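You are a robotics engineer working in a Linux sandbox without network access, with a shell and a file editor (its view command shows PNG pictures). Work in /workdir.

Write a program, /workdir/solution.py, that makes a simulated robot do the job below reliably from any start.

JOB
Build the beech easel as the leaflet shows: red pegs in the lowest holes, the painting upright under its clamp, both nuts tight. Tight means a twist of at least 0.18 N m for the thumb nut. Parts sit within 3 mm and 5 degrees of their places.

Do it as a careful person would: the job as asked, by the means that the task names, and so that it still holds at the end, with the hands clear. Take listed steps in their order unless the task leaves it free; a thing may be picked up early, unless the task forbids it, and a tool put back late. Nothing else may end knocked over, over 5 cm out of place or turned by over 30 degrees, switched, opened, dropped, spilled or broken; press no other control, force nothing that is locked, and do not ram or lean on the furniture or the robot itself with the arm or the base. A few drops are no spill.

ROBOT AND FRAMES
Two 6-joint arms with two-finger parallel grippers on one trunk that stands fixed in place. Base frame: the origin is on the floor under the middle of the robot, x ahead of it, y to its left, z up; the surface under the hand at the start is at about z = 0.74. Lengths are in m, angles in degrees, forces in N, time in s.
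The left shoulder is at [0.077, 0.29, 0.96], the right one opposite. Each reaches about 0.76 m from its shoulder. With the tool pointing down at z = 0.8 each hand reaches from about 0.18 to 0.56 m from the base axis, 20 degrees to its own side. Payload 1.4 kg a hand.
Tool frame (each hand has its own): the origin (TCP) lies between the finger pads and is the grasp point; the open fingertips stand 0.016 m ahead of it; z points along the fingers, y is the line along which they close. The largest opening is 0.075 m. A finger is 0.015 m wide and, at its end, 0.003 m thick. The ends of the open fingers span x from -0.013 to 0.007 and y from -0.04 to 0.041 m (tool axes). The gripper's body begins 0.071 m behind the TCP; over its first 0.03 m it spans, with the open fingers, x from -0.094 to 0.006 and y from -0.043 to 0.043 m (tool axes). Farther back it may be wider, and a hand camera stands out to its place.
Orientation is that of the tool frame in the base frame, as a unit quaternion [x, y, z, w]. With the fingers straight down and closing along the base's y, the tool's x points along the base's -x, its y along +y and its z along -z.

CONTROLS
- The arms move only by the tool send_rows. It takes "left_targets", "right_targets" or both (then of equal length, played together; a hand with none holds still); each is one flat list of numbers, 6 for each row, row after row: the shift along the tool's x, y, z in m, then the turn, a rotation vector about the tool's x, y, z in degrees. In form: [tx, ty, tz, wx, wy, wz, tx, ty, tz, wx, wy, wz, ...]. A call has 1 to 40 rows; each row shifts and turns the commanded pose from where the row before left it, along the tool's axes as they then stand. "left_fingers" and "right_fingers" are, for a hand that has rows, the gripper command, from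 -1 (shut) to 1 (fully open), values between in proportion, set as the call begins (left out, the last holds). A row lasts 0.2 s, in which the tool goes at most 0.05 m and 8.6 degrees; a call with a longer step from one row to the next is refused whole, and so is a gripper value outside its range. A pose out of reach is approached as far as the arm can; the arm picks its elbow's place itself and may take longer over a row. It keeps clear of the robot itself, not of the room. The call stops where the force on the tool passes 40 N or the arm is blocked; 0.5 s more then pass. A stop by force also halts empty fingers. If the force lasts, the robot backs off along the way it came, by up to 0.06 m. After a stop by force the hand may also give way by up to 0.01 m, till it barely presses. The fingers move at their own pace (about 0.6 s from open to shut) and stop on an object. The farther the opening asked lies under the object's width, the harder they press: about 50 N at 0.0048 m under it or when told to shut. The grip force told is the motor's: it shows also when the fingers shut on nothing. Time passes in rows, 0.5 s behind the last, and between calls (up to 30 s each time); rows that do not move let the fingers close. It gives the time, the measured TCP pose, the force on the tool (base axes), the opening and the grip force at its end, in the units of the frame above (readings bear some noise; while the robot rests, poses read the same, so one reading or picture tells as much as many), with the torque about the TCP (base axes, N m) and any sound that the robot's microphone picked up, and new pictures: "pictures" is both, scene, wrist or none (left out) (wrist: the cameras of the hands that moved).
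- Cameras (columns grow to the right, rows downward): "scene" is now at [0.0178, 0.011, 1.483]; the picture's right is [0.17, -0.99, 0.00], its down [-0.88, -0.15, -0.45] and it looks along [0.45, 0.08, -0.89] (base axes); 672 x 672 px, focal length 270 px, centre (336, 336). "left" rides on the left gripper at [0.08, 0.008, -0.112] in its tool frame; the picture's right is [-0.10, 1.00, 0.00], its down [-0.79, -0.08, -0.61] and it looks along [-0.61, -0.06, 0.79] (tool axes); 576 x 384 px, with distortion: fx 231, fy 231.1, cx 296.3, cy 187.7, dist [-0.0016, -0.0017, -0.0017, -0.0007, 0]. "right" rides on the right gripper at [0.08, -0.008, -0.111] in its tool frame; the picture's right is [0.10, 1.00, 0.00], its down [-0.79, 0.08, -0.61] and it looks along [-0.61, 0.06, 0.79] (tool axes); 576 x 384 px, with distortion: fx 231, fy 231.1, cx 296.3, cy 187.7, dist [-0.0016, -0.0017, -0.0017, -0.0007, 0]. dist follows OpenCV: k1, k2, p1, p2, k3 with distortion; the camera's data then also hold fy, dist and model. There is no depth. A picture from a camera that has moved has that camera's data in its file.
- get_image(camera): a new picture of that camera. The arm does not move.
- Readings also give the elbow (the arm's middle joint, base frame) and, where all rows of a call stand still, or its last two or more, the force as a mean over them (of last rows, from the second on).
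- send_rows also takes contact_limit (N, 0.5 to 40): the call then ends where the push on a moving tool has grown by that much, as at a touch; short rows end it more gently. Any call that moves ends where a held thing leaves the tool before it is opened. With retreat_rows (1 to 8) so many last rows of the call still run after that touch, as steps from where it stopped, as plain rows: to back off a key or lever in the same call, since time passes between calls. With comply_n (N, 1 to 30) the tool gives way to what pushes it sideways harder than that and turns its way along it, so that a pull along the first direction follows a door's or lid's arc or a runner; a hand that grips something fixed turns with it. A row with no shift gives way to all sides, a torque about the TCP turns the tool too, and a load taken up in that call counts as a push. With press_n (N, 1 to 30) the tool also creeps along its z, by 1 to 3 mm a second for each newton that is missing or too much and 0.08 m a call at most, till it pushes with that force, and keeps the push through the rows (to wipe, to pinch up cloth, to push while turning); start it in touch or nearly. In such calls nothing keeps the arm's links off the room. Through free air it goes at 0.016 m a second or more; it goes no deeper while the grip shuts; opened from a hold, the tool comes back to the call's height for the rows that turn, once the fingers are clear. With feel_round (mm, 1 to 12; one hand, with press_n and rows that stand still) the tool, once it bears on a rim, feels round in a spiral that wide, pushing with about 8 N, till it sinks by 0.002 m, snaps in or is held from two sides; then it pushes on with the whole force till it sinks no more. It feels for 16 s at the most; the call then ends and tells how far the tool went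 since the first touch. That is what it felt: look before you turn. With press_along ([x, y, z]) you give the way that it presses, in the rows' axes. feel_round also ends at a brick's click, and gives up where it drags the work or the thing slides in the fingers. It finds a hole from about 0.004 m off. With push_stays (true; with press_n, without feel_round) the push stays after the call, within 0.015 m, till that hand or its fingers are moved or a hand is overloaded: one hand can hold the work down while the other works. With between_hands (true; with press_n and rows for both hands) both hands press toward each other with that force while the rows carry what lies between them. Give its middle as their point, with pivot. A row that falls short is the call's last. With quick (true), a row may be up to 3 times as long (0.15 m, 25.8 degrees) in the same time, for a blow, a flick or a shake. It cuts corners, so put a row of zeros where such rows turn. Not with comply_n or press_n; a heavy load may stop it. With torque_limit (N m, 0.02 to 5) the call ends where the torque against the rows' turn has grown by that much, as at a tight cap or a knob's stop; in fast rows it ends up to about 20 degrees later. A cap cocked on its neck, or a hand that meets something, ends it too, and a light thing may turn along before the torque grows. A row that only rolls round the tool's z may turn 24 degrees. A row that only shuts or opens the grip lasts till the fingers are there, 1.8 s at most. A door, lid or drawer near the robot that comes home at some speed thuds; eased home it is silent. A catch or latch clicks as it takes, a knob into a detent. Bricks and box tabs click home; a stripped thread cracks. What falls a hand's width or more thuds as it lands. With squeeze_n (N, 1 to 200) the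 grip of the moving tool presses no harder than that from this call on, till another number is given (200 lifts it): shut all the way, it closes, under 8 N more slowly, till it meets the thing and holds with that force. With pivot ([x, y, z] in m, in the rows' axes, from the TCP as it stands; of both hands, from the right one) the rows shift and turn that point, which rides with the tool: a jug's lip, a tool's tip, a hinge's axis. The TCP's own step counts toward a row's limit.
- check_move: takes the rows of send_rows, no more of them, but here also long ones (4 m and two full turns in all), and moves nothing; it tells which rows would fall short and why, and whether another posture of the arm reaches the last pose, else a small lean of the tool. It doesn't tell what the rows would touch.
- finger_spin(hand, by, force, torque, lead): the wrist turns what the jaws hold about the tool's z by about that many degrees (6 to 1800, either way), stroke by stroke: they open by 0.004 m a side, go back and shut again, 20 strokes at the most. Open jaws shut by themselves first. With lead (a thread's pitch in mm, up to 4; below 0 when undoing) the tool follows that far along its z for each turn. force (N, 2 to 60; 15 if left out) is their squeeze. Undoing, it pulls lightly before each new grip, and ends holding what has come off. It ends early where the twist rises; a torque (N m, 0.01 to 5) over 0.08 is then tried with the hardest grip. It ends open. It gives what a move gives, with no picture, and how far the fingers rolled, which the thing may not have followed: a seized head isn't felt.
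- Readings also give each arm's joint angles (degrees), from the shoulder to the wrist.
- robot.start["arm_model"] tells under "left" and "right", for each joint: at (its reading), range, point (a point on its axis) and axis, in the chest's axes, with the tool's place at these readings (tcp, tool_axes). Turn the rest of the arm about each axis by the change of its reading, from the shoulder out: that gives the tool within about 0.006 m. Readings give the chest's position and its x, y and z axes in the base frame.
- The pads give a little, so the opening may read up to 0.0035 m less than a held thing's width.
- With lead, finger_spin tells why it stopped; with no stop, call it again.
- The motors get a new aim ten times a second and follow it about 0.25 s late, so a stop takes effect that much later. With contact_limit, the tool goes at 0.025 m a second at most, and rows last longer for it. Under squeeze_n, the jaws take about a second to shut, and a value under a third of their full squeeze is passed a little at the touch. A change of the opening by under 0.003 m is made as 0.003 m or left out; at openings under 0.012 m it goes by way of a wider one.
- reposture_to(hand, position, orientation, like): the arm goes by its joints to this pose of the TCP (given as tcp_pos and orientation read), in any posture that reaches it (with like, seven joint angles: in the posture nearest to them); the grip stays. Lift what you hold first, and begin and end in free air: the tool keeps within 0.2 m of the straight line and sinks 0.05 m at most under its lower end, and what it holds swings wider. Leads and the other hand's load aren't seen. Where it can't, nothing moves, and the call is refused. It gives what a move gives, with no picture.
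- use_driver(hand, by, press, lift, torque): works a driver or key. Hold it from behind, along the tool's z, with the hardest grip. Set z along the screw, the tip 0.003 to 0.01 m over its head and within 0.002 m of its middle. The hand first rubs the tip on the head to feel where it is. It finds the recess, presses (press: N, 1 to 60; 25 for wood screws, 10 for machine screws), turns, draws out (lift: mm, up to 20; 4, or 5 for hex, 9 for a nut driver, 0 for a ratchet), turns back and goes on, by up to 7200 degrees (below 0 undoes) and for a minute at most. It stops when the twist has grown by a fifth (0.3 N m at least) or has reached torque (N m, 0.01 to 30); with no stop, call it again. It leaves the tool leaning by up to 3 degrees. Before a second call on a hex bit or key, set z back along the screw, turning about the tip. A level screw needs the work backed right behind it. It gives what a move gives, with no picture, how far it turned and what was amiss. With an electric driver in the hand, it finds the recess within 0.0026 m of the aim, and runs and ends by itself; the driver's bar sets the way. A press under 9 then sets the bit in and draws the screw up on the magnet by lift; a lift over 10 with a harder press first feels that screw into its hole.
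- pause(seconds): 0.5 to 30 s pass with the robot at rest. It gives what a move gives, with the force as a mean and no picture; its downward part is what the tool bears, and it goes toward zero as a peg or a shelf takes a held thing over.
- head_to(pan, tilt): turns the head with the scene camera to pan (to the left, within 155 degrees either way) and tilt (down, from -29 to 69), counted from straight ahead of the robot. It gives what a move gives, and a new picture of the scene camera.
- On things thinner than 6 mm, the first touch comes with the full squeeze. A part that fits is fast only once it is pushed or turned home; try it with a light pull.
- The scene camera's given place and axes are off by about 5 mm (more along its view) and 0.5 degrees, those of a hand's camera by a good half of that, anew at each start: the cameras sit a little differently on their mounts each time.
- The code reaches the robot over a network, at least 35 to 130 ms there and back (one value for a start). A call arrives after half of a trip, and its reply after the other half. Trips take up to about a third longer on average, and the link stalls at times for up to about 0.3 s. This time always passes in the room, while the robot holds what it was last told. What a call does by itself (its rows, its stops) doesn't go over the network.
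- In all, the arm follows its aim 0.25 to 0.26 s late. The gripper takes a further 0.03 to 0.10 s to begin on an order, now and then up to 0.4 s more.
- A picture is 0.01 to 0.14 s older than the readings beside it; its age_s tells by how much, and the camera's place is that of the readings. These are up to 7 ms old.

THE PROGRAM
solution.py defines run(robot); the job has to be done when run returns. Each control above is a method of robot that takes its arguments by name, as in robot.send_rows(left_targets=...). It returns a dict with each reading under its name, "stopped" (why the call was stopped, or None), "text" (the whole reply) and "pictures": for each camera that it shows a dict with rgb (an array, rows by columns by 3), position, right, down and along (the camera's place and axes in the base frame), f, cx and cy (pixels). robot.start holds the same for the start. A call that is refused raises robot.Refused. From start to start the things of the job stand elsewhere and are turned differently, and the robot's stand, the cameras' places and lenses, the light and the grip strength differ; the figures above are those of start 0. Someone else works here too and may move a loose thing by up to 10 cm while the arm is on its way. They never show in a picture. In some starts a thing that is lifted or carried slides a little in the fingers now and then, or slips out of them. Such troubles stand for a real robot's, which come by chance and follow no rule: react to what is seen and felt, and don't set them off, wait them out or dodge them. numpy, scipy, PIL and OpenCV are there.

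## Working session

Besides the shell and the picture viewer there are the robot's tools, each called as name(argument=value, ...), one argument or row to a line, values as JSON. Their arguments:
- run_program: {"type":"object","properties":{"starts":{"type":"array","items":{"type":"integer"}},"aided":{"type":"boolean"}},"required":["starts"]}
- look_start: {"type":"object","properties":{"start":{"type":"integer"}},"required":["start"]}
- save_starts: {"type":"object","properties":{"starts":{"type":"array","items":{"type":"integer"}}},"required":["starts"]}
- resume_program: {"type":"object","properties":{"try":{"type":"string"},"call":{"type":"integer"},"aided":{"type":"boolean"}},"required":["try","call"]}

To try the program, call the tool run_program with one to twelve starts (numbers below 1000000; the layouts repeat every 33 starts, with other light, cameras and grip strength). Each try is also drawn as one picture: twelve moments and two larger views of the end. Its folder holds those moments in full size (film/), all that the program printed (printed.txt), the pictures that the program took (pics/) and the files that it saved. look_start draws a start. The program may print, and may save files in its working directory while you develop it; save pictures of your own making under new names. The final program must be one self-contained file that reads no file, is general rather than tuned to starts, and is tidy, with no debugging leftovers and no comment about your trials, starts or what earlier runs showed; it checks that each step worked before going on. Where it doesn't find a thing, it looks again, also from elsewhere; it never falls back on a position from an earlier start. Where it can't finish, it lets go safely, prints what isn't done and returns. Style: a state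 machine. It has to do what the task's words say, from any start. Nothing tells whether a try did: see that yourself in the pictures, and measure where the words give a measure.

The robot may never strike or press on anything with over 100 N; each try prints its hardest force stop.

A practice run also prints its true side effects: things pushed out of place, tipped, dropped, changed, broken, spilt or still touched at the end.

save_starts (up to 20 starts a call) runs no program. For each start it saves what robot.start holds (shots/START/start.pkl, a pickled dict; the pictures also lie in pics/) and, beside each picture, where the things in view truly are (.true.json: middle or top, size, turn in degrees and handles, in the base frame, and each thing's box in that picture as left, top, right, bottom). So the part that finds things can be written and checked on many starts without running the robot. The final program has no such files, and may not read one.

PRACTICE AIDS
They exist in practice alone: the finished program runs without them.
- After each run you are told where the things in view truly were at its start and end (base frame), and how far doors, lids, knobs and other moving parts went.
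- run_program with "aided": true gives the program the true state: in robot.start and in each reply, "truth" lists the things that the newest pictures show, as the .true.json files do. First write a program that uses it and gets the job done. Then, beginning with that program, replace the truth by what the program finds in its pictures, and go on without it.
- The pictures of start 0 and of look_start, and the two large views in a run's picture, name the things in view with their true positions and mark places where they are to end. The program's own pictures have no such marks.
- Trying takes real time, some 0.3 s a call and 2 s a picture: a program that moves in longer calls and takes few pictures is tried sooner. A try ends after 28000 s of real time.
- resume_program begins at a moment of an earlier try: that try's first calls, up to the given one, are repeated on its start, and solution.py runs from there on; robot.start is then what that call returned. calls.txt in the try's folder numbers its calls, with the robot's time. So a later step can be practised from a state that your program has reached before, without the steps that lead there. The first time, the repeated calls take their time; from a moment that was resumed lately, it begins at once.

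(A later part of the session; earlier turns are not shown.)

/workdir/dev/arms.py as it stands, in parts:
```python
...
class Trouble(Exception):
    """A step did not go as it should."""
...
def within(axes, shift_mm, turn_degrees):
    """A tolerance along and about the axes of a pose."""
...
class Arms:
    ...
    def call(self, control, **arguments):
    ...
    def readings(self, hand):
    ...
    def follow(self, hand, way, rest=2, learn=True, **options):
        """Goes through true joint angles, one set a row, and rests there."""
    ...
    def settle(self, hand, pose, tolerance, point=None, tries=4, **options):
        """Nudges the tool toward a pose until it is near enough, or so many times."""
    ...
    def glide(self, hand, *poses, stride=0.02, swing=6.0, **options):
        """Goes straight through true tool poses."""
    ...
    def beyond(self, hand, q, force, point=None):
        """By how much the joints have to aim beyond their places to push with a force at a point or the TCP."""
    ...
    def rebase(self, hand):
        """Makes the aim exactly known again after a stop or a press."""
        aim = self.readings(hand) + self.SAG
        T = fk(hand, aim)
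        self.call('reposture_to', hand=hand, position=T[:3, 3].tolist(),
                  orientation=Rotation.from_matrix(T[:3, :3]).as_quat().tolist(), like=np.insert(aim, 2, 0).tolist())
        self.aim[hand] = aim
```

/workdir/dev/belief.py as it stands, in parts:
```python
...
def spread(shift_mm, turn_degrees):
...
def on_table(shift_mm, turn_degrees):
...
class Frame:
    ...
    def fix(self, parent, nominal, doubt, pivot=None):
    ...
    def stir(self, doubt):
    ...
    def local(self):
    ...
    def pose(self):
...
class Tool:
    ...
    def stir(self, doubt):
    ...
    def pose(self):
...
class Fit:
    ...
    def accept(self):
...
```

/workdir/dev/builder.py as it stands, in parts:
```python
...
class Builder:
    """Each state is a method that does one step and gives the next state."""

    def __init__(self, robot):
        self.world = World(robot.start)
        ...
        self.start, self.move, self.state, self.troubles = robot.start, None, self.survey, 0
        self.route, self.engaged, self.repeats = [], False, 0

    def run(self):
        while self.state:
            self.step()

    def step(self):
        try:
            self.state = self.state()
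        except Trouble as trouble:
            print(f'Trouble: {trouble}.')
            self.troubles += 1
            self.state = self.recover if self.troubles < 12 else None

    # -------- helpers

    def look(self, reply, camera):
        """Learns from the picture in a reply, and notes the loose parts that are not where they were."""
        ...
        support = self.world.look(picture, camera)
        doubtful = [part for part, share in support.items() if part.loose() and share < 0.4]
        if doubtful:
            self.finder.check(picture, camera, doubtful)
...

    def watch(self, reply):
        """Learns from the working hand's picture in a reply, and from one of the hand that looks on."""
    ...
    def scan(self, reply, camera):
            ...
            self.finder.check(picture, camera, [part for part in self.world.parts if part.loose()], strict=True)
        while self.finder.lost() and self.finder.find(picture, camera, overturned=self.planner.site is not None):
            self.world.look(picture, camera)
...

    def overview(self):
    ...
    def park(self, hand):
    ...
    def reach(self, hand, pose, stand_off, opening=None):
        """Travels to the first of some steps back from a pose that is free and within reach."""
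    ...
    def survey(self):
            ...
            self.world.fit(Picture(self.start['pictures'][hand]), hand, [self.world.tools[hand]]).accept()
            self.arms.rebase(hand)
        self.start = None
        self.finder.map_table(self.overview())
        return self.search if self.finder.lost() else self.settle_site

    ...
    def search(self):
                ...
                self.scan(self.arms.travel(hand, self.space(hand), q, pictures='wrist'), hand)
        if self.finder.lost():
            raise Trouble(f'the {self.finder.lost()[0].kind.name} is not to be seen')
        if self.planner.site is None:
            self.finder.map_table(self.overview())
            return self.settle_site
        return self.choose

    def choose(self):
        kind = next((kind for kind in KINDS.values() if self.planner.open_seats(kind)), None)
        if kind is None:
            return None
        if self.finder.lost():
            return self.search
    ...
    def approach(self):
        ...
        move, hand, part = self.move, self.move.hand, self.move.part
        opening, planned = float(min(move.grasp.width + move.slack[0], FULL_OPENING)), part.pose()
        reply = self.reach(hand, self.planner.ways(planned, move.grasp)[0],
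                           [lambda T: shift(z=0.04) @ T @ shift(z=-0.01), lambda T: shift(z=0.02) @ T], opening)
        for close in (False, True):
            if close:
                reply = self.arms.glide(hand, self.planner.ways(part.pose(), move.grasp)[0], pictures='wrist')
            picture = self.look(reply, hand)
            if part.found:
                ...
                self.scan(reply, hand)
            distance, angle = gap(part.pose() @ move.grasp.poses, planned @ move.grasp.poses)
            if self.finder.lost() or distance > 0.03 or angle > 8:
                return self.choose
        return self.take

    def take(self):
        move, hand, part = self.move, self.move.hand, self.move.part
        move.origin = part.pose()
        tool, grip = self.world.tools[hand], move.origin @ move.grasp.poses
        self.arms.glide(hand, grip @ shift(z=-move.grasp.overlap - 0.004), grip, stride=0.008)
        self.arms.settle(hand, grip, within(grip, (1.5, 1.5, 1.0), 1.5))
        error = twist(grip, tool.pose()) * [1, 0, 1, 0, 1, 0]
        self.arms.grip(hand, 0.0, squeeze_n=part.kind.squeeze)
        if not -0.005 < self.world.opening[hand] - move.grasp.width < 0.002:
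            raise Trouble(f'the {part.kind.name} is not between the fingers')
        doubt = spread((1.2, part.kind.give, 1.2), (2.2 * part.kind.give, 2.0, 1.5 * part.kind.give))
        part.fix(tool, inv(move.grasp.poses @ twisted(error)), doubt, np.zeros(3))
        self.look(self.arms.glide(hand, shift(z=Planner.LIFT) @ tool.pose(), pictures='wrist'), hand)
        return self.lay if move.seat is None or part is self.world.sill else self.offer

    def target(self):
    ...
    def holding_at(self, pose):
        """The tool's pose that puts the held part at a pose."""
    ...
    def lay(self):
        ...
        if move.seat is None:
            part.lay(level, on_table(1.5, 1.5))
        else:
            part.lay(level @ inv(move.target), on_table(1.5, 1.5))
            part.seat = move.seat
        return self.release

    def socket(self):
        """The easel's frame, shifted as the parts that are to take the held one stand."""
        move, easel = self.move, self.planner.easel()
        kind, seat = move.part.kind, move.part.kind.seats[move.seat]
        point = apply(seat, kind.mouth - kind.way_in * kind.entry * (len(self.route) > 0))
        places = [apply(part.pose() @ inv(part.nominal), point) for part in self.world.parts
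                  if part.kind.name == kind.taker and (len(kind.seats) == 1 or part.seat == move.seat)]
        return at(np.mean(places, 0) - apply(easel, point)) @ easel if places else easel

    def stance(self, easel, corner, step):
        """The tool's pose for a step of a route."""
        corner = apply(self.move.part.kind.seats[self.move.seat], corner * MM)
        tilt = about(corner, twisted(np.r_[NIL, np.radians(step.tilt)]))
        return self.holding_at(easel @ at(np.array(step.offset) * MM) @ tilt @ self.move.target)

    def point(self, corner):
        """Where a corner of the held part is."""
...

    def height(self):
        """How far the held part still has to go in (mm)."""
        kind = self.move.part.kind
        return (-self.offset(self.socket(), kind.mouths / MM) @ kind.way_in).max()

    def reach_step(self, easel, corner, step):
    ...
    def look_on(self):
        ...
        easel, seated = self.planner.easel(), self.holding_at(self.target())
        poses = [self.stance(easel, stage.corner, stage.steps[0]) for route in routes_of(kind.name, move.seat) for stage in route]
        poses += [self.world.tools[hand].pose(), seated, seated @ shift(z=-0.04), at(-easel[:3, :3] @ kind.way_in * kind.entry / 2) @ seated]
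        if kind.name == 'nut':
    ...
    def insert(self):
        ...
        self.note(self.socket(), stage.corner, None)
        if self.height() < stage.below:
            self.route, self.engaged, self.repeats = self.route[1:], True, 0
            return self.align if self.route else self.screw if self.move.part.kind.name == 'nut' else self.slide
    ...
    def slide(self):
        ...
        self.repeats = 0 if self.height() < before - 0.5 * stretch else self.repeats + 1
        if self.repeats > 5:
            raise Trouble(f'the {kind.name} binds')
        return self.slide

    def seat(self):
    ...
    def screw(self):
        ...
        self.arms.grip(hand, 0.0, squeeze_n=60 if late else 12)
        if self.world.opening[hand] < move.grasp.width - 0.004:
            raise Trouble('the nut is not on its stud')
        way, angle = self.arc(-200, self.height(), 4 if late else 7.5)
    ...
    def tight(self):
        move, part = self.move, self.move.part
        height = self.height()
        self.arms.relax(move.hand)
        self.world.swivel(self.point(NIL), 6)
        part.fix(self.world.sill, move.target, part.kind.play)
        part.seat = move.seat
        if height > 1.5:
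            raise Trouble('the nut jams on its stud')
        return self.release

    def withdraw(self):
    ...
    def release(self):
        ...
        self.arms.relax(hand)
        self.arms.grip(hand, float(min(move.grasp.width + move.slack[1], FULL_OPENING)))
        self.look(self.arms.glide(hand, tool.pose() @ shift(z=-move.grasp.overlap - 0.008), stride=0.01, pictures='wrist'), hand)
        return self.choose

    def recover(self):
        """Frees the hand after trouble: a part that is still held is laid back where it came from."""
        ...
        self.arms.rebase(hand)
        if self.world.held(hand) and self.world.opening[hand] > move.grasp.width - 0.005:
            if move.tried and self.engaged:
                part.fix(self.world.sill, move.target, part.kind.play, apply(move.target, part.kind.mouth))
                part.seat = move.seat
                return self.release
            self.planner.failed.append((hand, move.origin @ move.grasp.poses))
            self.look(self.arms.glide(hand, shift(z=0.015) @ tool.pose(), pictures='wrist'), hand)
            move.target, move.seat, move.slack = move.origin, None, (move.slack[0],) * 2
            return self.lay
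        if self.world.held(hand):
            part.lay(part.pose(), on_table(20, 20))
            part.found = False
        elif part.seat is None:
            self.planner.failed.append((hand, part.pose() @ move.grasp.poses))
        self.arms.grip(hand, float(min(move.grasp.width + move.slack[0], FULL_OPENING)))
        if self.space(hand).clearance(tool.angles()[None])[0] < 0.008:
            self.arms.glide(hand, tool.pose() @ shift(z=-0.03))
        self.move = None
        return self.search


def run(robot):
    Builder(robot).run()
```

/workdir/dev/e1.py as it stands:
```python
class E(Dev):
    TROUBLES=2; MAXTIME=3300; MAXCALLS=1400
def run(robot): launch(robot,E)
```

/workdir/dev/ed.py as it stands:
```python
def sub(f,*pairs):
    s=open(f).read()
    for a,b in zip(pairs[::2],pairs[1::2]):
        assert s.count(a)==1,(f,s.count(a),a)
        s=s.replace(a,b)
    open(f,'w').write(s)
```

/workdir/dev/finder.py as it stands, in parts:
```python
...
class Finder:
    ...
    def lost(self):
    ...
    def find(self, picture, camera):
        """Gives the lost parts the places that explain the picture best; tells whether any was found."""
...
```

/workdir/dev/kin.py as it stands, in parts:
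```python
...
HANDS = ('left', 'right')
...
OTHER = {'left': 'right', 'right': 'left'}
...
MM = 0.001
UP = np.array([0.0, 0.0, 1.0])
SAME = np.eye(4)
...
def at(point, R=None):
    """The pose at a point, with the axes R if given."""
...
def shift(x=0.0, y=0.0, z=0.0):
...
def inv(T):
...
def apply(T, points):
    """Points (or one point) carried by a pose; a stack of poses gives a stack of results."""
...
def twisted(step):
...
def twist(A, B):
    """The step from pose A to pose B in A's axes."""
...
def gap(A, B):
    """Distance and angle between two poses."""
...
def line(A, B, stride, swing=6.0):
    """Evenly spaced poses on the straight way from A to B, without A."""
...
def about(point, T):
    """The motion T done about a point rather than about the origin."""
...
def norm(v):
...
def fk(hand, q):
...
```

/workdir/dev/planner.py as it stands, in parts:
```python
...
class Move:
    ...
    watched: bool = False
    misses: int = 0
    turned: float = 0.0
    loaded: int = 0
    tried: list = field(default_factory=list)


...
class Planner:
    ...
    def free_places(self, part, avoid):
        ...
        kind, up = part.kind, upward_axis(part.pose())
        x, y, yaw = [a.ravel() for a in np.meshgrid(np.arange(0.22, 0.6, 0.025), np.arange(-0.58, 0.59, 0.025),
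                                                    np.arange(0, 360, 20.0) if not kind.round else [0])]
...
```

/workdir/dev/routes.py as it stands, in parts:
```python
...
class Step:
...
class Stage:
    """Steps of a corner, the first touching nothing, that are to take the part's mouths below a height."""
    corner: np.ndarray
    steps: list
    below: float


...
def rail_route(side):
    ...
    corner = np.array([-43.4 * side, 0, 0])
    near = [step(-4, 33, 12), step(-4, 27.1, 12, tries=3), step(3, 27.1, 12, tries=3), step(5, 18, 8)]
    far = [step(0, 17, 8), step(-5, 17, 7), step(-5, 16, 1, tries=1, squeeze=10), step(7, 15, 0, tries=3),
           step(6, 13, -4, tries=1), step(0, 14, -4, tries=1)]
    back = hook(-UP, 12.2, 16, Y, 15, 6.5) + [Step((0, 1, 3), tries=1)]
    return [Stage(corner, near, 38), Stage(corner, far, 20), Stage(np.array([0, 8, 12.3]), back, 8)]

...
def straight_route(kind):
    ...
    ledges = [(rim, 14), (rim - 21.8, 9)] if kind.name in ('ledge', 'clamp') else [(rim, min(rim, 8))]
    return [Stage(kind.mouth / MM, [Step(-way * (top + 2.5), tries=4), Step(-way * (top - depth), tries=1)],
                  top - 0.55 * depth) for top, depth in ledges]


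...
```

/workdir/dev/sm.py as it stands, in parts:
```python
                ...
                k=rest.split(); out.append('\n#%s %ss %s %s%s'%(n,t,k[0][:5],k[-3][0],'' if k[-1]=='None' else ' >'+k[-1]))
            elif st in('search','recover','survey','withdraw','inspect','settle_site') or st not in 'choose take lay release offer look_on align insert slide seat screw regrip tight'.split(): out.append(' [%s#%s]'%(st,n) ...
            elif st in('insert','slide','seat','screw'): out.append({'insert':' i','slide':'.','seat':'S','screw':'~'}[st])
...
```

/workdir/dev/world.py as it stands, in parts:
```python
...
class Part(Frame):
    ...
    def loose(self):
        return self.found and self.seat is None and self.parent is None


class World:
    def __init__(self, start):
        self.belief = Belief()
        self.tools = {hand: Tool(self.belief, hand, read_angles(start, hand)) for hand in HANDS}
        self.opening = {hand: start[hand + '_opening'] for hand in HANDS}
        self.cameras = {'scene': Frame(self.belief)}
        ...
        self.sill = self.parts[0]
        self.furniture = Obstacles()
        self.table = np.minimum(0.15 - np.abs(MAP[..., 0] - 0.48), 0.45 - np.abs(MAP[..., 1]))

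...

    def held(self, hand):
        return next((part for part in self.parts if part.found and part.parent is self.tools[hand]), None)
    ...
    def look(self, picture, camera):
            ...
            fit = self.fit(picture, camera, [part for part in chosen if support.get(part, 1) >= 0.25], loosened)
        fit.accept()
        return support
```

```bash
cd /workdir/dev; python3 - <<'E'
from ed import sub
sub('planner.py','np.arange(0.22, 0.6, 0.025)','np.arange(0.22, 0.58, 0.025)',
'''    misses: int = 0
''','''    misses: int = 0
    retakes: int = 0
''')
sub('routes.py',
'''    """Steps of a corner, the first touching nothing, that are to take the part's mouths below a height."""
    corner: np.ndarray
    steps: list
    below: float
''','''    """Steps of a corner, the first touching nothing, that are to take the part's mouths, or it alone, below a height."""
    corner: np.ndarray
    steps: list
    below: float
    alone: bool = False
''',
'''    near = [step(-4, 33, 12), step(-4, 27.1, 12, tries=3), step(3, 27.1, 12, tries=3), step(5, 18, 8)]
''','''    near = [step(-4, 33, 12), step(-4, 27.1, 12, tries=3), step(4, 27.1, 12, wall=side * X, tries=3),
            step(3.5, 18, 8, wall=side * X)]
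''',
'Stage(corner, near, 38)','Stage(corner, near, 21.5, alone=True)',
'''    return [Stage(kind.mouth / MM, [Step(-way * (top + 2.5), tries=4), Step(-way * (top - depth), tries=1)],
                  top - 0.55 * depth) for top, depth in ledges]
''','''    return [Stage(kind.mouth / MM, [Step(-way * (top + 2.5), tries=4, fine=kind.name == 'painting'),
                                    Step(-way * (top - depth), tries=1)], top - 0.55 * depth) for top, depth in ledges]
''')
sub('arms.py',
'''        """Makes the aim exactly known again after a stop or a press."""
        aim = self.readings(hand) + self.SAG
        T = fk(hand, aim)
        self.call('reposture_to', hand=hand, position=T[:3, 3].tolist(),
                  orientation=Rotation.from_matrix(T[:3, :3]).as_quat().tolist(), like=np.insert(aim, 2, 0).tolist())
        self.aim[hand] = aim
''','''        """Makes the aim exactly known again, unless the arms are too close together for that."""
        aim = self.readings(hand) + self.SAG
        T = fk(hand, aim)
        with contextlib.suppress(Trouble):
            self.call('reposture_to', hand=hand, position=T[:3, 3].tolist(),
                      orientation=Rotation.from_matrix(T[:3, :3]).as_quat().tolist(), like=np.insert(aim, 2, 0).tolist())
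            self.aim[hand] = aim
''')
sub('builder.py',
'''    def run(self):
        while self.state:
            self.step()

    def step(self):
        try:
            self.state = self.state()
        except Trouble as trouble:
            print(f'Trouble: {trouble}.')
            self.troubles += 1
            self.state = self.recover if self.troubles < 12 else None
''','''    def run(self):
        for _ in range(self.MOST_STEPS):
            if self.state:
                self.step()
        if self.state:
            self.give_up()

    def step(self):
        try:
            self.state = self.state()
        except Trouble as trouble:
            print(f'Trouble: {trouble}.')
            self.troubles += 1
            self.state = self.recover if self.troubles < self.MOST_TROUBLES else self.give_up
''',
'''    """Each state is a method that does one step and gives the next state."""
''','''    """Each state is a method that does one step and gives the next state."""
    MOST_STEPS, MOST_TROUBLES = 1500, 16
''',
'''        doubtful = [part for part, share in support.items() if part.loose() and share < 0.4]
''','''        doubtful = [part for part, share in support.items() if self.world.free(part) and share < 0.4]
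''',
'''self.finder.find(picture, camera, overturned=self.planner.site is not None):''','''self.finder.find(picture, camera):''',
'''        if self.finder.lost():
            raise Trouble(f'the {self.finder.lost()[0].kind.name} is not to be seen')
''','''        if self.finder.lost():
            for part in self.finder.lost():
                part.upset = True
            raise Trouble(f'the {self.finder.lost()[0].kind.name} is not to be seen')
''',
'''        if kind is None:
            return None
''','''        if kind is None:
            return self.finish
''',
'''        opening, planned = float(min(move.grasp.width + move.slack[0], FULL_OPENING)), part.pose()
        reply = self.reach(hand, self.planner.ways(planned, move.grasp)[0],
                           [lambda T: shift(z=0.04) @ T @ shift(z=-0.01), lambda T: shift(z=0.02) @ T], opening)
        for close in (False, True):
            if close:
                reply = self.arms.glide(hand, self.planner.ways(part.pose(), move.grasp)[0], pictures='wrist')
''','''        planned = self.grip_pose()
        reply = self.reach(hand, planned @ shift(z=-move.grasp.overlap - 0.012),
                           [lambda T: shift(z=0.04) @ T @ shift(z=-0.01), lambda T: shift(z=0.02) @ T], self.opening(0))
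        for close in (False, True):
            if close:
                reply = self.arms.glide(hand, self.grip_pose() @ shift(z=-move.grasp.overlap - 0.012), pictures='wrist')
''',
'''            distance, angle = gap(part.pose() @ move.grasp.poses, planned @ move.grasp.poses)
            if self.finder.lost() or distance > 0.03 or angle > 8:
                return self.choose
        return self.take

    def take(self):
        move, hand, part = self.move, self.move.hand, self.move.part
        move.origin = part.pose()
        tool, grip = self.world.tools[hand], move.origin @ move.grasp.poses
        self.arms.glide(hand, grip @ shift(z=-move.grasp.overlap - 0.004), grip, stride=0.008)
        self.arms.settle(hand, grip, within(grip, (1.5, 1.5, 1.0), 1.5))
        error = twist(grip, tool.pose()) * [1, 0, 1, 0, 1, 0]
        self.arms.grip(hand, 0.0, squeeze_n=part.kind.squeeze)
        if not -0.005 < self.world.opening[hand] - move.grasp.width < 0.002:
            raise Trouble(f'the {part.kind.name} is not between the fingers')
        doubt = spread((1.2, part.kind.give, 1.2), (2.2 * part.kind.give, 2.0, 1.5 * part.kind.give))
        part.fix(tool, inv(move.grasp.poses @ twisted(error)), doubt, np.zeros(3))
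        self.look(self.arms.glide(hand, shift(z=Planner.LIFT) @ tool.pose(), pictures='wrist'), hand)
        return self.lay if move.seat is None or part is self.world.sill else self.offer
''','''            distance, angle = gap(self.grip_pose(), planned)
            if self.finder.lost() or distance > 0.03 or angle > 8:
                return self.choose
        move.origin = part.pose() @ move.swing
        return self.rake if move.raked else self.take

    def opening(self, which):
        """The opening for taking (0) or leaving (1) the part."""
        return float(min(self.move.grasp.width + self.move.slack[which], FULL_OPENING))

    def grip_pose(self):
        return self.move.part.pose() @ self.move.swing @ self.move.grasp.poses

    def close_on(self, slack):
        """Puts the fingers round the part and shuts them; tells whether they got there."""
        move, hand, part = self.move, self.move.hand, self.move.part
        tool, grip = self.world.tools[hand], self.grip_pose()
        before = grip @ shift(z=-move.grasp.overlap - 0.005)
        if slack < 0.02:
            self.arms.settle(hand, before, within(grip, (4, slack / MM / 10, 4), 3), tries=3)
        self.arms.glide(hand, before, grip, stride=0.008)
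        self.arms.settle(hand, grip, within(grip, (1.5, 1.5, 1.0), 1.5))
        error = twist(grip, tool.pose()) * [1, 0, 1, 0, 1, 0]
        if norm(error[:3]) > 0.006:
            self.arms.glide(hand, tool.pose() @ shift(z=-0.015), learn=False)
            self.arms.learned[hand][:] = 0
            return False
        self.arms.grip(hand, 0.0, squeeze_n=part.kind.squeeze)
        if not -0.005 < self.world.opening[hand] - move.grasp.width < 0.002:
            raise Trouble(f'the {part.kind.name} is not between the fingers')
        doubt = spread((1.2, part.kind.give, 1.2), (2.2 * part.kind.give, 2.0, 1.5 * part.kind.give))
        part.fix(tool, inv(move.grasp.poses @ twisted(error)), doubt, np.zeros(3))
        part.seat = None
        return True

    def take(self):
        move, hand, part = self.move, self.move.hand, self.move.part
        if not self.close_on(move.slack[0]):
            move.misses += 1
            part.stir(part.play())
            if move.misses > 1:
                raise Trouble(f'the fingers do not get round the {part.kind.name}')
            return self.approach
        self.look(self.arms.glide(hand, shift(z=Planner.LIFT) @ self.world.tools[hand].pose(), pictures='wrist'), hand)
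        return self.lay if move.seat is None or part is self.world.sill else self.offer

    def rake(self):
        """Lays the shut fingers over the part and draws it along the table."""
        move, hand, part = self.move, self.move.hand, self.move.part
        over, pull = self.grip_pose(), at(move.target[:3, 3] - move.origin[:3, 3])
        self.arms.glide(hand, shift(z=0.004) @ over, stride=0.008)
        self.arms.settle(hand, over, within(SAME, 2, 3), tries=2)
        low = shift(z=-0.006) @ over
        way = ik(hand, np.vstack([line(over, low, 0.002), line(low, pull @ low, 0.004)]))
        press = self.arms.beyond(hand, way[0], -2.5 * UP)
        self.arms.follow(hand, way + press * np.minimum(np.arange(len(way)) / 4, 1)[:, None], learn=False)
        self.arms.glide(hand, shift(z=0.03) @ pull @ over)
        part.lay(move.target, on_table(10, 10))
        part.found, part.moves = False, part.moves + 1
        return self.search
''',
'''            part.lay(level, on_table(1.5, 1.5))
''','''            part.lay(level, on_table(1.5, 1.5))
            part.moves += 1
''',
'''        corner = apply(self.move.part.kind.seats[self.move.seat], corner * MM)
        tilt = about(corner, twisted(np.r_[NIL, np.radians(step.tilt)]))
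        return self.holding_at(easel @ at(np.array(step.offset) * MM) @ tilt @ self.move.target)
''','''        return self.holding_at(easel @ displacement(self.move.part.kind.seats[self.move.seat], corner, step) @ self.move.target)
''',
'''    def height(self):
        """How far the held part still has to go in (mm)."""
        kind = self.move.part.kind
        return (-self.offset(self.socket(), kind.mouths / MM) @ kind.way_in).max()
''','''    def height(self, corner=None):
        """How far the held part, or a corner of it, still has to go in (mm)."""
        kind = self.move.part.kind
        return np.max(-self.offset(self.socket(), kind.mouths / MM if corner is None else corner) @ kind.way_in)
''',
'''        poses = [self.stance(easel, stage.corner, stage.steps[0]) for route in routes_of(kind.name, move.seat) for stage in route]
''','''        poses = [self.stance(easel, stage.corner, step) for route in routes_of(kind.name, move.seat)[:4]
                 for stage in route for step in stage.steps]
''',
'''        self.arms.rebase(hand)
        easel = self.socket()
''','''        if not self.world.sill.found:
            raise Trouble('the sill is not where it was laid')
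        self.arms.rebase(hand)
        easel = self.socket()
''',
'''        if self.height() < stage.below:
''','''        if self.height(stage.corner if stage.alone else None) < stage.below:
''',
'''        if self.repeats > 5:
            raise Trouble(f'the {kind.name} binds')
        return self.slide
''','''        return self.slide if self.repeats < 6 else self.let_go
''',
'''                part.seat = move.seat
                return self.release
        raise Trouble(f'the {part.kind.name} does not go home')
''','''                part.seat = move.seat
                return self.release
        return self.let_go

    def let_go(self):
        """Leaves a part that has entered but is not home to find its own way."""
        move, part, sill = self.move, self.move.part, self.world.sill
        sinks = np.abs(part.kind.way_in) * min(self.height(), 6)
        part.fix(sill, inv(sill.pose()) @ part.pose(), spread(1.5 + sinks, 1.5))
        part.seat = move.seat
        return self.release
''',
'''        self.arms.grip(hand, float(min(move.grasp.width + move.slack[1], FULL_OPENING)))
        self.look(self.arms.glide(hand, tool.pose() @ shift(z=-move.grasp.overlap - 0.008), stride=0.01, pictures='wrist'), hand)
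        return self.choose
''','''        self.arms.grip(hand, self.opening(1))
        reply = self.arms.glide(hand, tool.pose() @ shift(z=-move.grasp.overlap - 0.008), stride=0.01, pictures='wrist')
        self.look(reply, hand)
        return self.choose if move.seat is None or move.part is self.world.sill else self.check

    def check(self):
        """Goes on if the part that was let go sits in its place."""
        move, part = self.move, self.move.part
        if move.watched:
            self.look(self.arms.robot.get_image(camera=OTHER[move.hand]), OTHER[move.hand])
        if self.height() > 12 and self.world.support.get(part, 1) < 0.25:
            part.fix(self.world.sill, move.target, 2 * part.kind.play, apply(move.target, part.kind.mouth))
        if part.in_place(move.target):
            return self.choose
        move.retakes += 1
        if move.retakes > 3:
            print(f'The {part.kind.name} does not sit right.')
            return self.choose if self.height() < 5 else self.give_up
        return self.retake

    def retake(self):
        """Takes hold again of a part that is in its seat but not in its place."""
        move = self.move
        move.swing = SAME
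        if not self.close_on(move.slack[1]):
            return self.release
        self.watch(self.arms.robot.get_image(camera=move.hand))
        self.route, self.repeats = [], 0
        if move.part.kind.name == 'nut':
            return self.screw
        return self.slide if move.part.kind.entry > 0.05 or move.retakes == 1 and self.height() > 1.8 else self.withdraw
''',
'''        if self.world.held(hand) and self.world.opening[hand] > move.grasp.width - 0.005:
            if move.tried and self.engaged:
                part.fix(self.world.sill, move.target, part.kind.play, apply(move.target, part.kind.mouth))
                part.seat = move.seat
                return self.release
            self.planner.failed.append((hand, move.origin @ move.grasp.poses))
            self.look(self.arms.glide(hand, shift(z=0.015) @ tool.pose(), pictures='wrist'), hand)
            move.target, move.seat, move.slack = move.origin, None, (move.slack[0],) * 2
            return self.lay
        if self.world.held(hand):
            part.lay(part.pose(), on_table(20, 20))
            part.found = False
        elif part.seat is None:
            self.planner.failed.append((hand, part.pose() @ move.grasp.poses))
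        self.arms.grip(hand, float(min(move.grasp.width + move.slack[0], FULL_OPENING)))
''','''        entered = move.tried and self.height() < min(part.kind.entry / MM - 4, 0.6 * part.kind.entry / MM + 60)
        if self.world.held(hand) and entered and norm(self.offset(self.socket(), part.kind.mouth / MM) * (1 - np.abs(part.kind.way_in))) < 5:
            return self.let_go
        if self.world.held(hand) and self.world.opening[hand] > move.grasp.width - 0.005:
            self.planner.failed.append((hand, move.origin @ move.grasp.poses))
            back = -self.planner.easel()[:3, :3] @ part.kind.way_in if move.tried else UP
            self.look(self.arms.glide(hand, at(0.02 * back) @ tool.pose(), stride=0.004, pictures='wrist'), hand)
            move.target, move.seat, move.slack, move.tried = move.origin, None, (move.slack[0],) * 2, []
            return self.lay
        if self.world.held(hand):
            part.lay(part.pose(), on_table(20, 20))
            part.found, part.upset = False, True
        elif part.seat is None:
            self.planner.failed.append((hand, self.grip_pose()))
        self.arms.grip(hand, self.opening(0))
''',
'''        self.move = None
        return self.search

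''','''        self.move = None
        return self.search

    def finish(self):
        """Takes the hands away and tells how the easel stands."""
        self.overview()
        undone = [part.kind.name for part in self.world.parts if part.seat is None]
        print('Not done: ' + ', '.join(undone) + '.' if undone else 'Done: the easel is built.')

    def give_up(self):
        """Sets down what is held as well as can be, and ends."""
        for state in (self.recover, self.lay, self.release, self.finish):
            if state == self.finish or any(map(self.world.held, HANDS)):
                with contextlib.suppress(Trouble):
                    state()

''')
sub('world.py',
'''        return self.found and self.seat is None and self.parent is None
''','''        return self.found and self.seat is None and self.parent is None

    def in_place(self, seat):
        """Whether a part on the easel is near enough to a pose in the easel's frame."""
        middle = self.kind.shape.middle
        near = norm(apply(self.local(), middle) - apply(seat, middle)) < 0.0023
        return near and (self.kind.round or gap(self.local(), seat)[1] < 3.5 or self.kind.name == 'peg')
''',
'''    def held(self, hand):''','''    def free(self, part):
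        """Whether a part lies by itself, so that someone may have moved it."""
        return part.loose() or part is self.sill and part.parent is None and all(p.seat is None for p in self.parts[1:])

    def held(self, hand):''',
'''        fit.accept()
        return support
''','''        fit.accept()
        self.support.update(support)
        return support
''',
'''        self.furniture = Obstacles()
''','''        self.furniture, self.support = Obstacles(), {}
''')
E
cat head.py; sed -n 1,75p belief.py
```

```text
"""Builds the beech easel from the loose parts on the table."""
import functools
import itertools
import math
from dataclasses import dataclass, field

import cv2
import numpy as np
from scipy.ndimage import map_coordinates, maximum_filter1d
from scipy.spatial import ConvexHull
from scipy.spatial.transform import Rotation


# ---------------------------------------------------------------- what is known, and how well
# One Kalman filter holds the errors of the joint readings, the cameras' mounts and the parts' poses.

def spread(shift_mm, turn_degrees):
    return np.r_[np.ones(3) * shift_mm * MM, np.radians(np.ones(3) * turn_degrees)]


def on_table(shift_mm, turn_degrees):
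    return spread((shift_mm, shift_mm, 0.05), (0.05, 0.05, turn_degrees))


class Belief:
    def __init__(self):
        self.mean, self.covariance = np.zeros(0), np.zeros((0, 0))

    def grow(self, n):
        self.mean, self.covariance = np.pad(self.mean, (0, n)), np.pad(self.covariance, (0, n))
        return np.arange(len(self.mean) - n, len(self.mean))

    def fade(self, slots, keep, noise):
        """Keeps a share of what is known of some numbers and adds noise to them."""
        scale = np.ones(len(self.mean))
        scale[slots] = keep
        self.mean = self.mean * scale
        self.covariance = self.covariance * np.outer(scale, scale)
        self.covariance[slots, slots] += np.square(noise)

    def root(self):
        values, vectors = np.linalg.eigh(self.covariance)
        return vectors * np.sqrt(np.maximum(values, 0))


class Frame:
    """A pose within a parent frame (or in the base frame), uncertain by a twist about a pivot."""

    def __init__(self, belief):
        self.belief, self.slots = belief, belief.grow(6)
        self.parent, self.nominal, self.pivot, self.spread = None, SAME, np.zeros(3), np.zeros(6)

    def fix(self, parent, nominal, doubt, pivot=None):
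        self.parent, self.nominal, self.spread = parent, nominal, doubt
        self.pivot = nominal[:3, 3] if pivot is None else pivot
        self.belief.fade(self.slots, 0, doubt)
        return self

    def stir(self, doubt):
        self.belief.fade(self.slots, 1, doubt)

    def local(self):
        return about(self.pivot, twisted(self.belief.mean[self.slots])) @ self.nominal

    def pose(self):
        return self.parent.pose() @ self.local() if self.parent else self.local()

    def jacobian(self):
        """How each number of the state moves this frame, as twists about the base's origin."""
        J = self.parent.jacobian() if self.parent else np.zeros((6, len(self.belief.mean)))
        T = self.parent.pose() if self.parent else SAME
        axes, pivot = T[:3, :3], apply(T, self.pivot + self.belief.mean[self.slots[:3]])
        J[:, self.slots] = np.block([[axes, np.cross(pivot, axes.T).T], [np.zeros((3, 3)), axes]])
        return J


class Tool:
    """A hand's true frame: its joint readings are off by a steady part and by one that changes as it moves."""
    STEADY = np.radians([1.7, 1.8, 1.8, 1.8, 1.8, 1.8])
    CHANGING = np.radians([0.25, 0.25, 0.3, 0.35, 0.35, 0.4])

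    def __init__(self, belief, hand, readings):
        self.belief, self.hand, self.readings = belief, hand, readings
        self.steady, self.changing = belief.grow(6), belief.grow(6)
        belief.fade(self.steady, 0, self.STEADY)
        belief.fade(self.changing, 0, self.CHANGING)
```

```bash
cd /workdir/dev; python3 - <<'E'
from ed import sub
sub('head.py','import functools','import contextlib\nimport functools')
sub('world.py','''        near = norm(apply(self.local(), middle) - apply(seat, middle)) < 0.0023
        return near and (self.kind.round or gap(self.local(), seat)[1] < 3.5 or self.kind.name == 'peg')
''','''        return norm(apply(self.local(), middle) - apply(seat, middle)) < 0.0026

    def lose(self):
        """Notes that the part has got away, and may have tumbled."""
        self.lay(self.pose(), on_table(20, 20))
        self.found, self.upset = False, True
''')
sub('planner.py','''    loaded: int = 0
''','''    loaded: int = 0
    tight: bool = False
''')
sub('builder.py',
'''        if not -0.005 < self.world.opening[hand] - move.grasp.width < 0.002:
            raise Trouble(f'the {part.kind.name} is not between the fingers')
''','''        if self.empty():
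            part.lose()
        if self.empty() or self.world.opening[hand] > move.grasp.width + 0.002:
            raise Trouble(f'the {part.kind.name} is not rightly between the fingers')
''',
'''    def close_on(self, slack):''','''    def empty(self):
        return self.world.opening[self.move.hand] < self.move.grasp.width - 0.005

    def close_on(self, slack):''',
'''        if self.height() > 12 and self.world.support.get(part, 1) < 0.25:
            part.fix(self.world.sill, move.target, 2 * part.kind.play, apply(move.target, part.kind.mouth))
        if part.in_place(move.target):
            return self.choose
''','''        seen = self.world.support.get(part, 1) > 0.2
        if not seen and part.kind.entry > 0.05:
            part.fix(self.world.sill, move.target, 2 * part.kind.play, apply(move.target, part.kind.mouth))
        if part.in_place(move.target) and (move.tight if part.kind.name == 'nut' else seen or move.retakes):
            return self.choose
''',
'''        if move.part.kind.name == 'nut':
            return self.screw
        return self.slide if move.part.kind.entry > 0.05 or move.retakes == 1 and self.height() > 1.8 else self.withdraw
''','''        if self.height() > routes_of(kind.name, move.seat)[0][-1].below:
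            return self.withdraw
        if kind.name == 'nut':
            return self.screw
        return self.slide if kind.entry > 0.05 or move.retakes == 1 and kind.name != 'painting' else self.withdraw
''',
'''        move = self.move
        move.swing = SAME
''','''        move, kind = self.move, self.move.part.kind
        move.swing = SAME
''',
'''        if self.world.opening[hand] < move.grasp.width - 0.004:
            raise''','''        if self.empty():
            raise''',
'''        height = self.height()
        self.arms.relax(move.hand)
        self.world.swivel(self.point(NIL), 6)
        part.fix(self.world.sill, move.target, part.kind.play)
        part.seat = move.seat
        if height > 1.5:
            raise Trouble('the nut jams on its stud')
        return self.release
''','''        move.tight, move.loaded = self.height() < 1.5, 0
        self.world.swivel(self.point(NIL), 6)
        if not move.tight:
            return self.let_go
        part.fix(self.world.sill, move.target, part.kind.play)
        part.seat = move.seat
        return self.release
''',
'''        entered = move.tried and self.height() < min(part.kind.entry / MM - 4, 0.6 * part.kind.entry / MM + 60)
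        if self.world.held(hand) and entered and norm(self.offset(self.socket(), part.kind.mouth / MM) * (1 - np.abs(part.kind.way_in))) < 5:
            return self.let_go
        if self.world.held(hand) and self.world.opening[hand] > move.grasp.width - 0.005:
''','''        if self.world.held(hand) and self.entered():
            return self.let_go
        if self.world.held(hand) and not self.empty():
''',
'''            part.lay(part.pose(), on_table(20, 20))
            part.found, part.upset = False, True
''','''            part.lose()
''',
'''    def recover(self):''','''    def entered(self):
        """Whether the held part is so far into its seat that it would stay there."""
        kind = self.move.part.kind
        if not self.move.tried or not self.world.sill.found:
            return False
        sideways = self.offset(self.socket(), kind.mouth / MM) * (1 - np.abs(kind.way_in))
        return self.height() < kind.entry / MM - 4 and norm(sideways) < 5

    def recover(self):''',
'''        """Takes the hands away and tells how the easel stands."""
        self.overview()
        undone = [part.kind.name for part in self.world.parts if part.seat is None]
        print('Not done: ' + ', '.join(undone) + '.' if undone else 'Done: the easel is built.')

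    def give_up(self):
        """Sets down what is held as well as can be, and ends."""
        for state in (self.recover, self.lay, self.release, self.finish):
            if state == self.finish or any(map(self.world.held, HANDS)):
                with contextlib.suppress(Trouble):
                    state()
''','''        self.overview()
        return self.report

    def give_up(self):
        """Sets down what is held as well as can be, and takes the hands away."""
        with contextlib.suppress(Trouble):
            state = self.recover() if any(map(self.world.held, HANDS)) else None
            while state in (self.lay, self.let_go, self.release):
                state = state()
        for hand in HANDS:
            with contextlib.suppress(Trouble):
                if self.world.held(hand):
                    self.world.held(hand).lose()
                    self.arms.grip(hand, FULL_OPENING)
                self.park(hand)
        return self.report

    def report(self):
        undone = [part.kind.name for part in self.world.parts if part.seat is None] + self.flaws
        print(f'Not done: {", ".join(undone)}.' if undone else 'Done: the easel is built.')
''',
'''            print(f'The {part.kind.name} does not sit right.')
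''','''            self.flaws.append(f'{part.kind.name} (does not sit right)')
''',
'''        self.route, self.engaged, self.repeats = [], False, 0

''','''        self.route, self.engaged, self.repeats, self.flaws = [], False, 0, []

''',
'''        for _ in range(self.MOST_STEPS):
            if self.state:
                self.step()
        if self.state:
            self.give_up()
''','''        for count in itertools.count():
            if count == self.MOST_STEPS:
                self.state = self.give_up
            self.step()
            if self.state is None:
                return
''')
E
sed -i 's/TROUBLES=2/TROUBLES=5/; s/MAXTIME=3300/MAXTIME=3600/; s/MAXCALLS=1400/MAXCALLS=1600/' e1.py
sed -i "s/'choose take lay release offer look_on align insert slide seat screw regrip tight'/'choose take lay release offer look_on align insert slide seat screw regrip tight check'/" sm.py
python3 mk.py e1; python3 -m pyflakes ../solution.py 2>/dev/null | head; python3 -c "
import sys; sys.path.insert(0,'/workdir'); import solution; print('ok')"; tail -1 /tmp/dry_a.txt
```

```text
ok
31 site [ 0.29 -0.13] 170.0 11+34s 27 (foR) (diR) (nuR) (cuR) siR0 foR0 (foL) foR0 diR2 (upL) upR6 (upL) upR6 (peL) peR2 (peL) peL4 (leR) leR6 (paL) paR1 clR1 (heL) heR0 nuR1 nuR2 cuR2
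```

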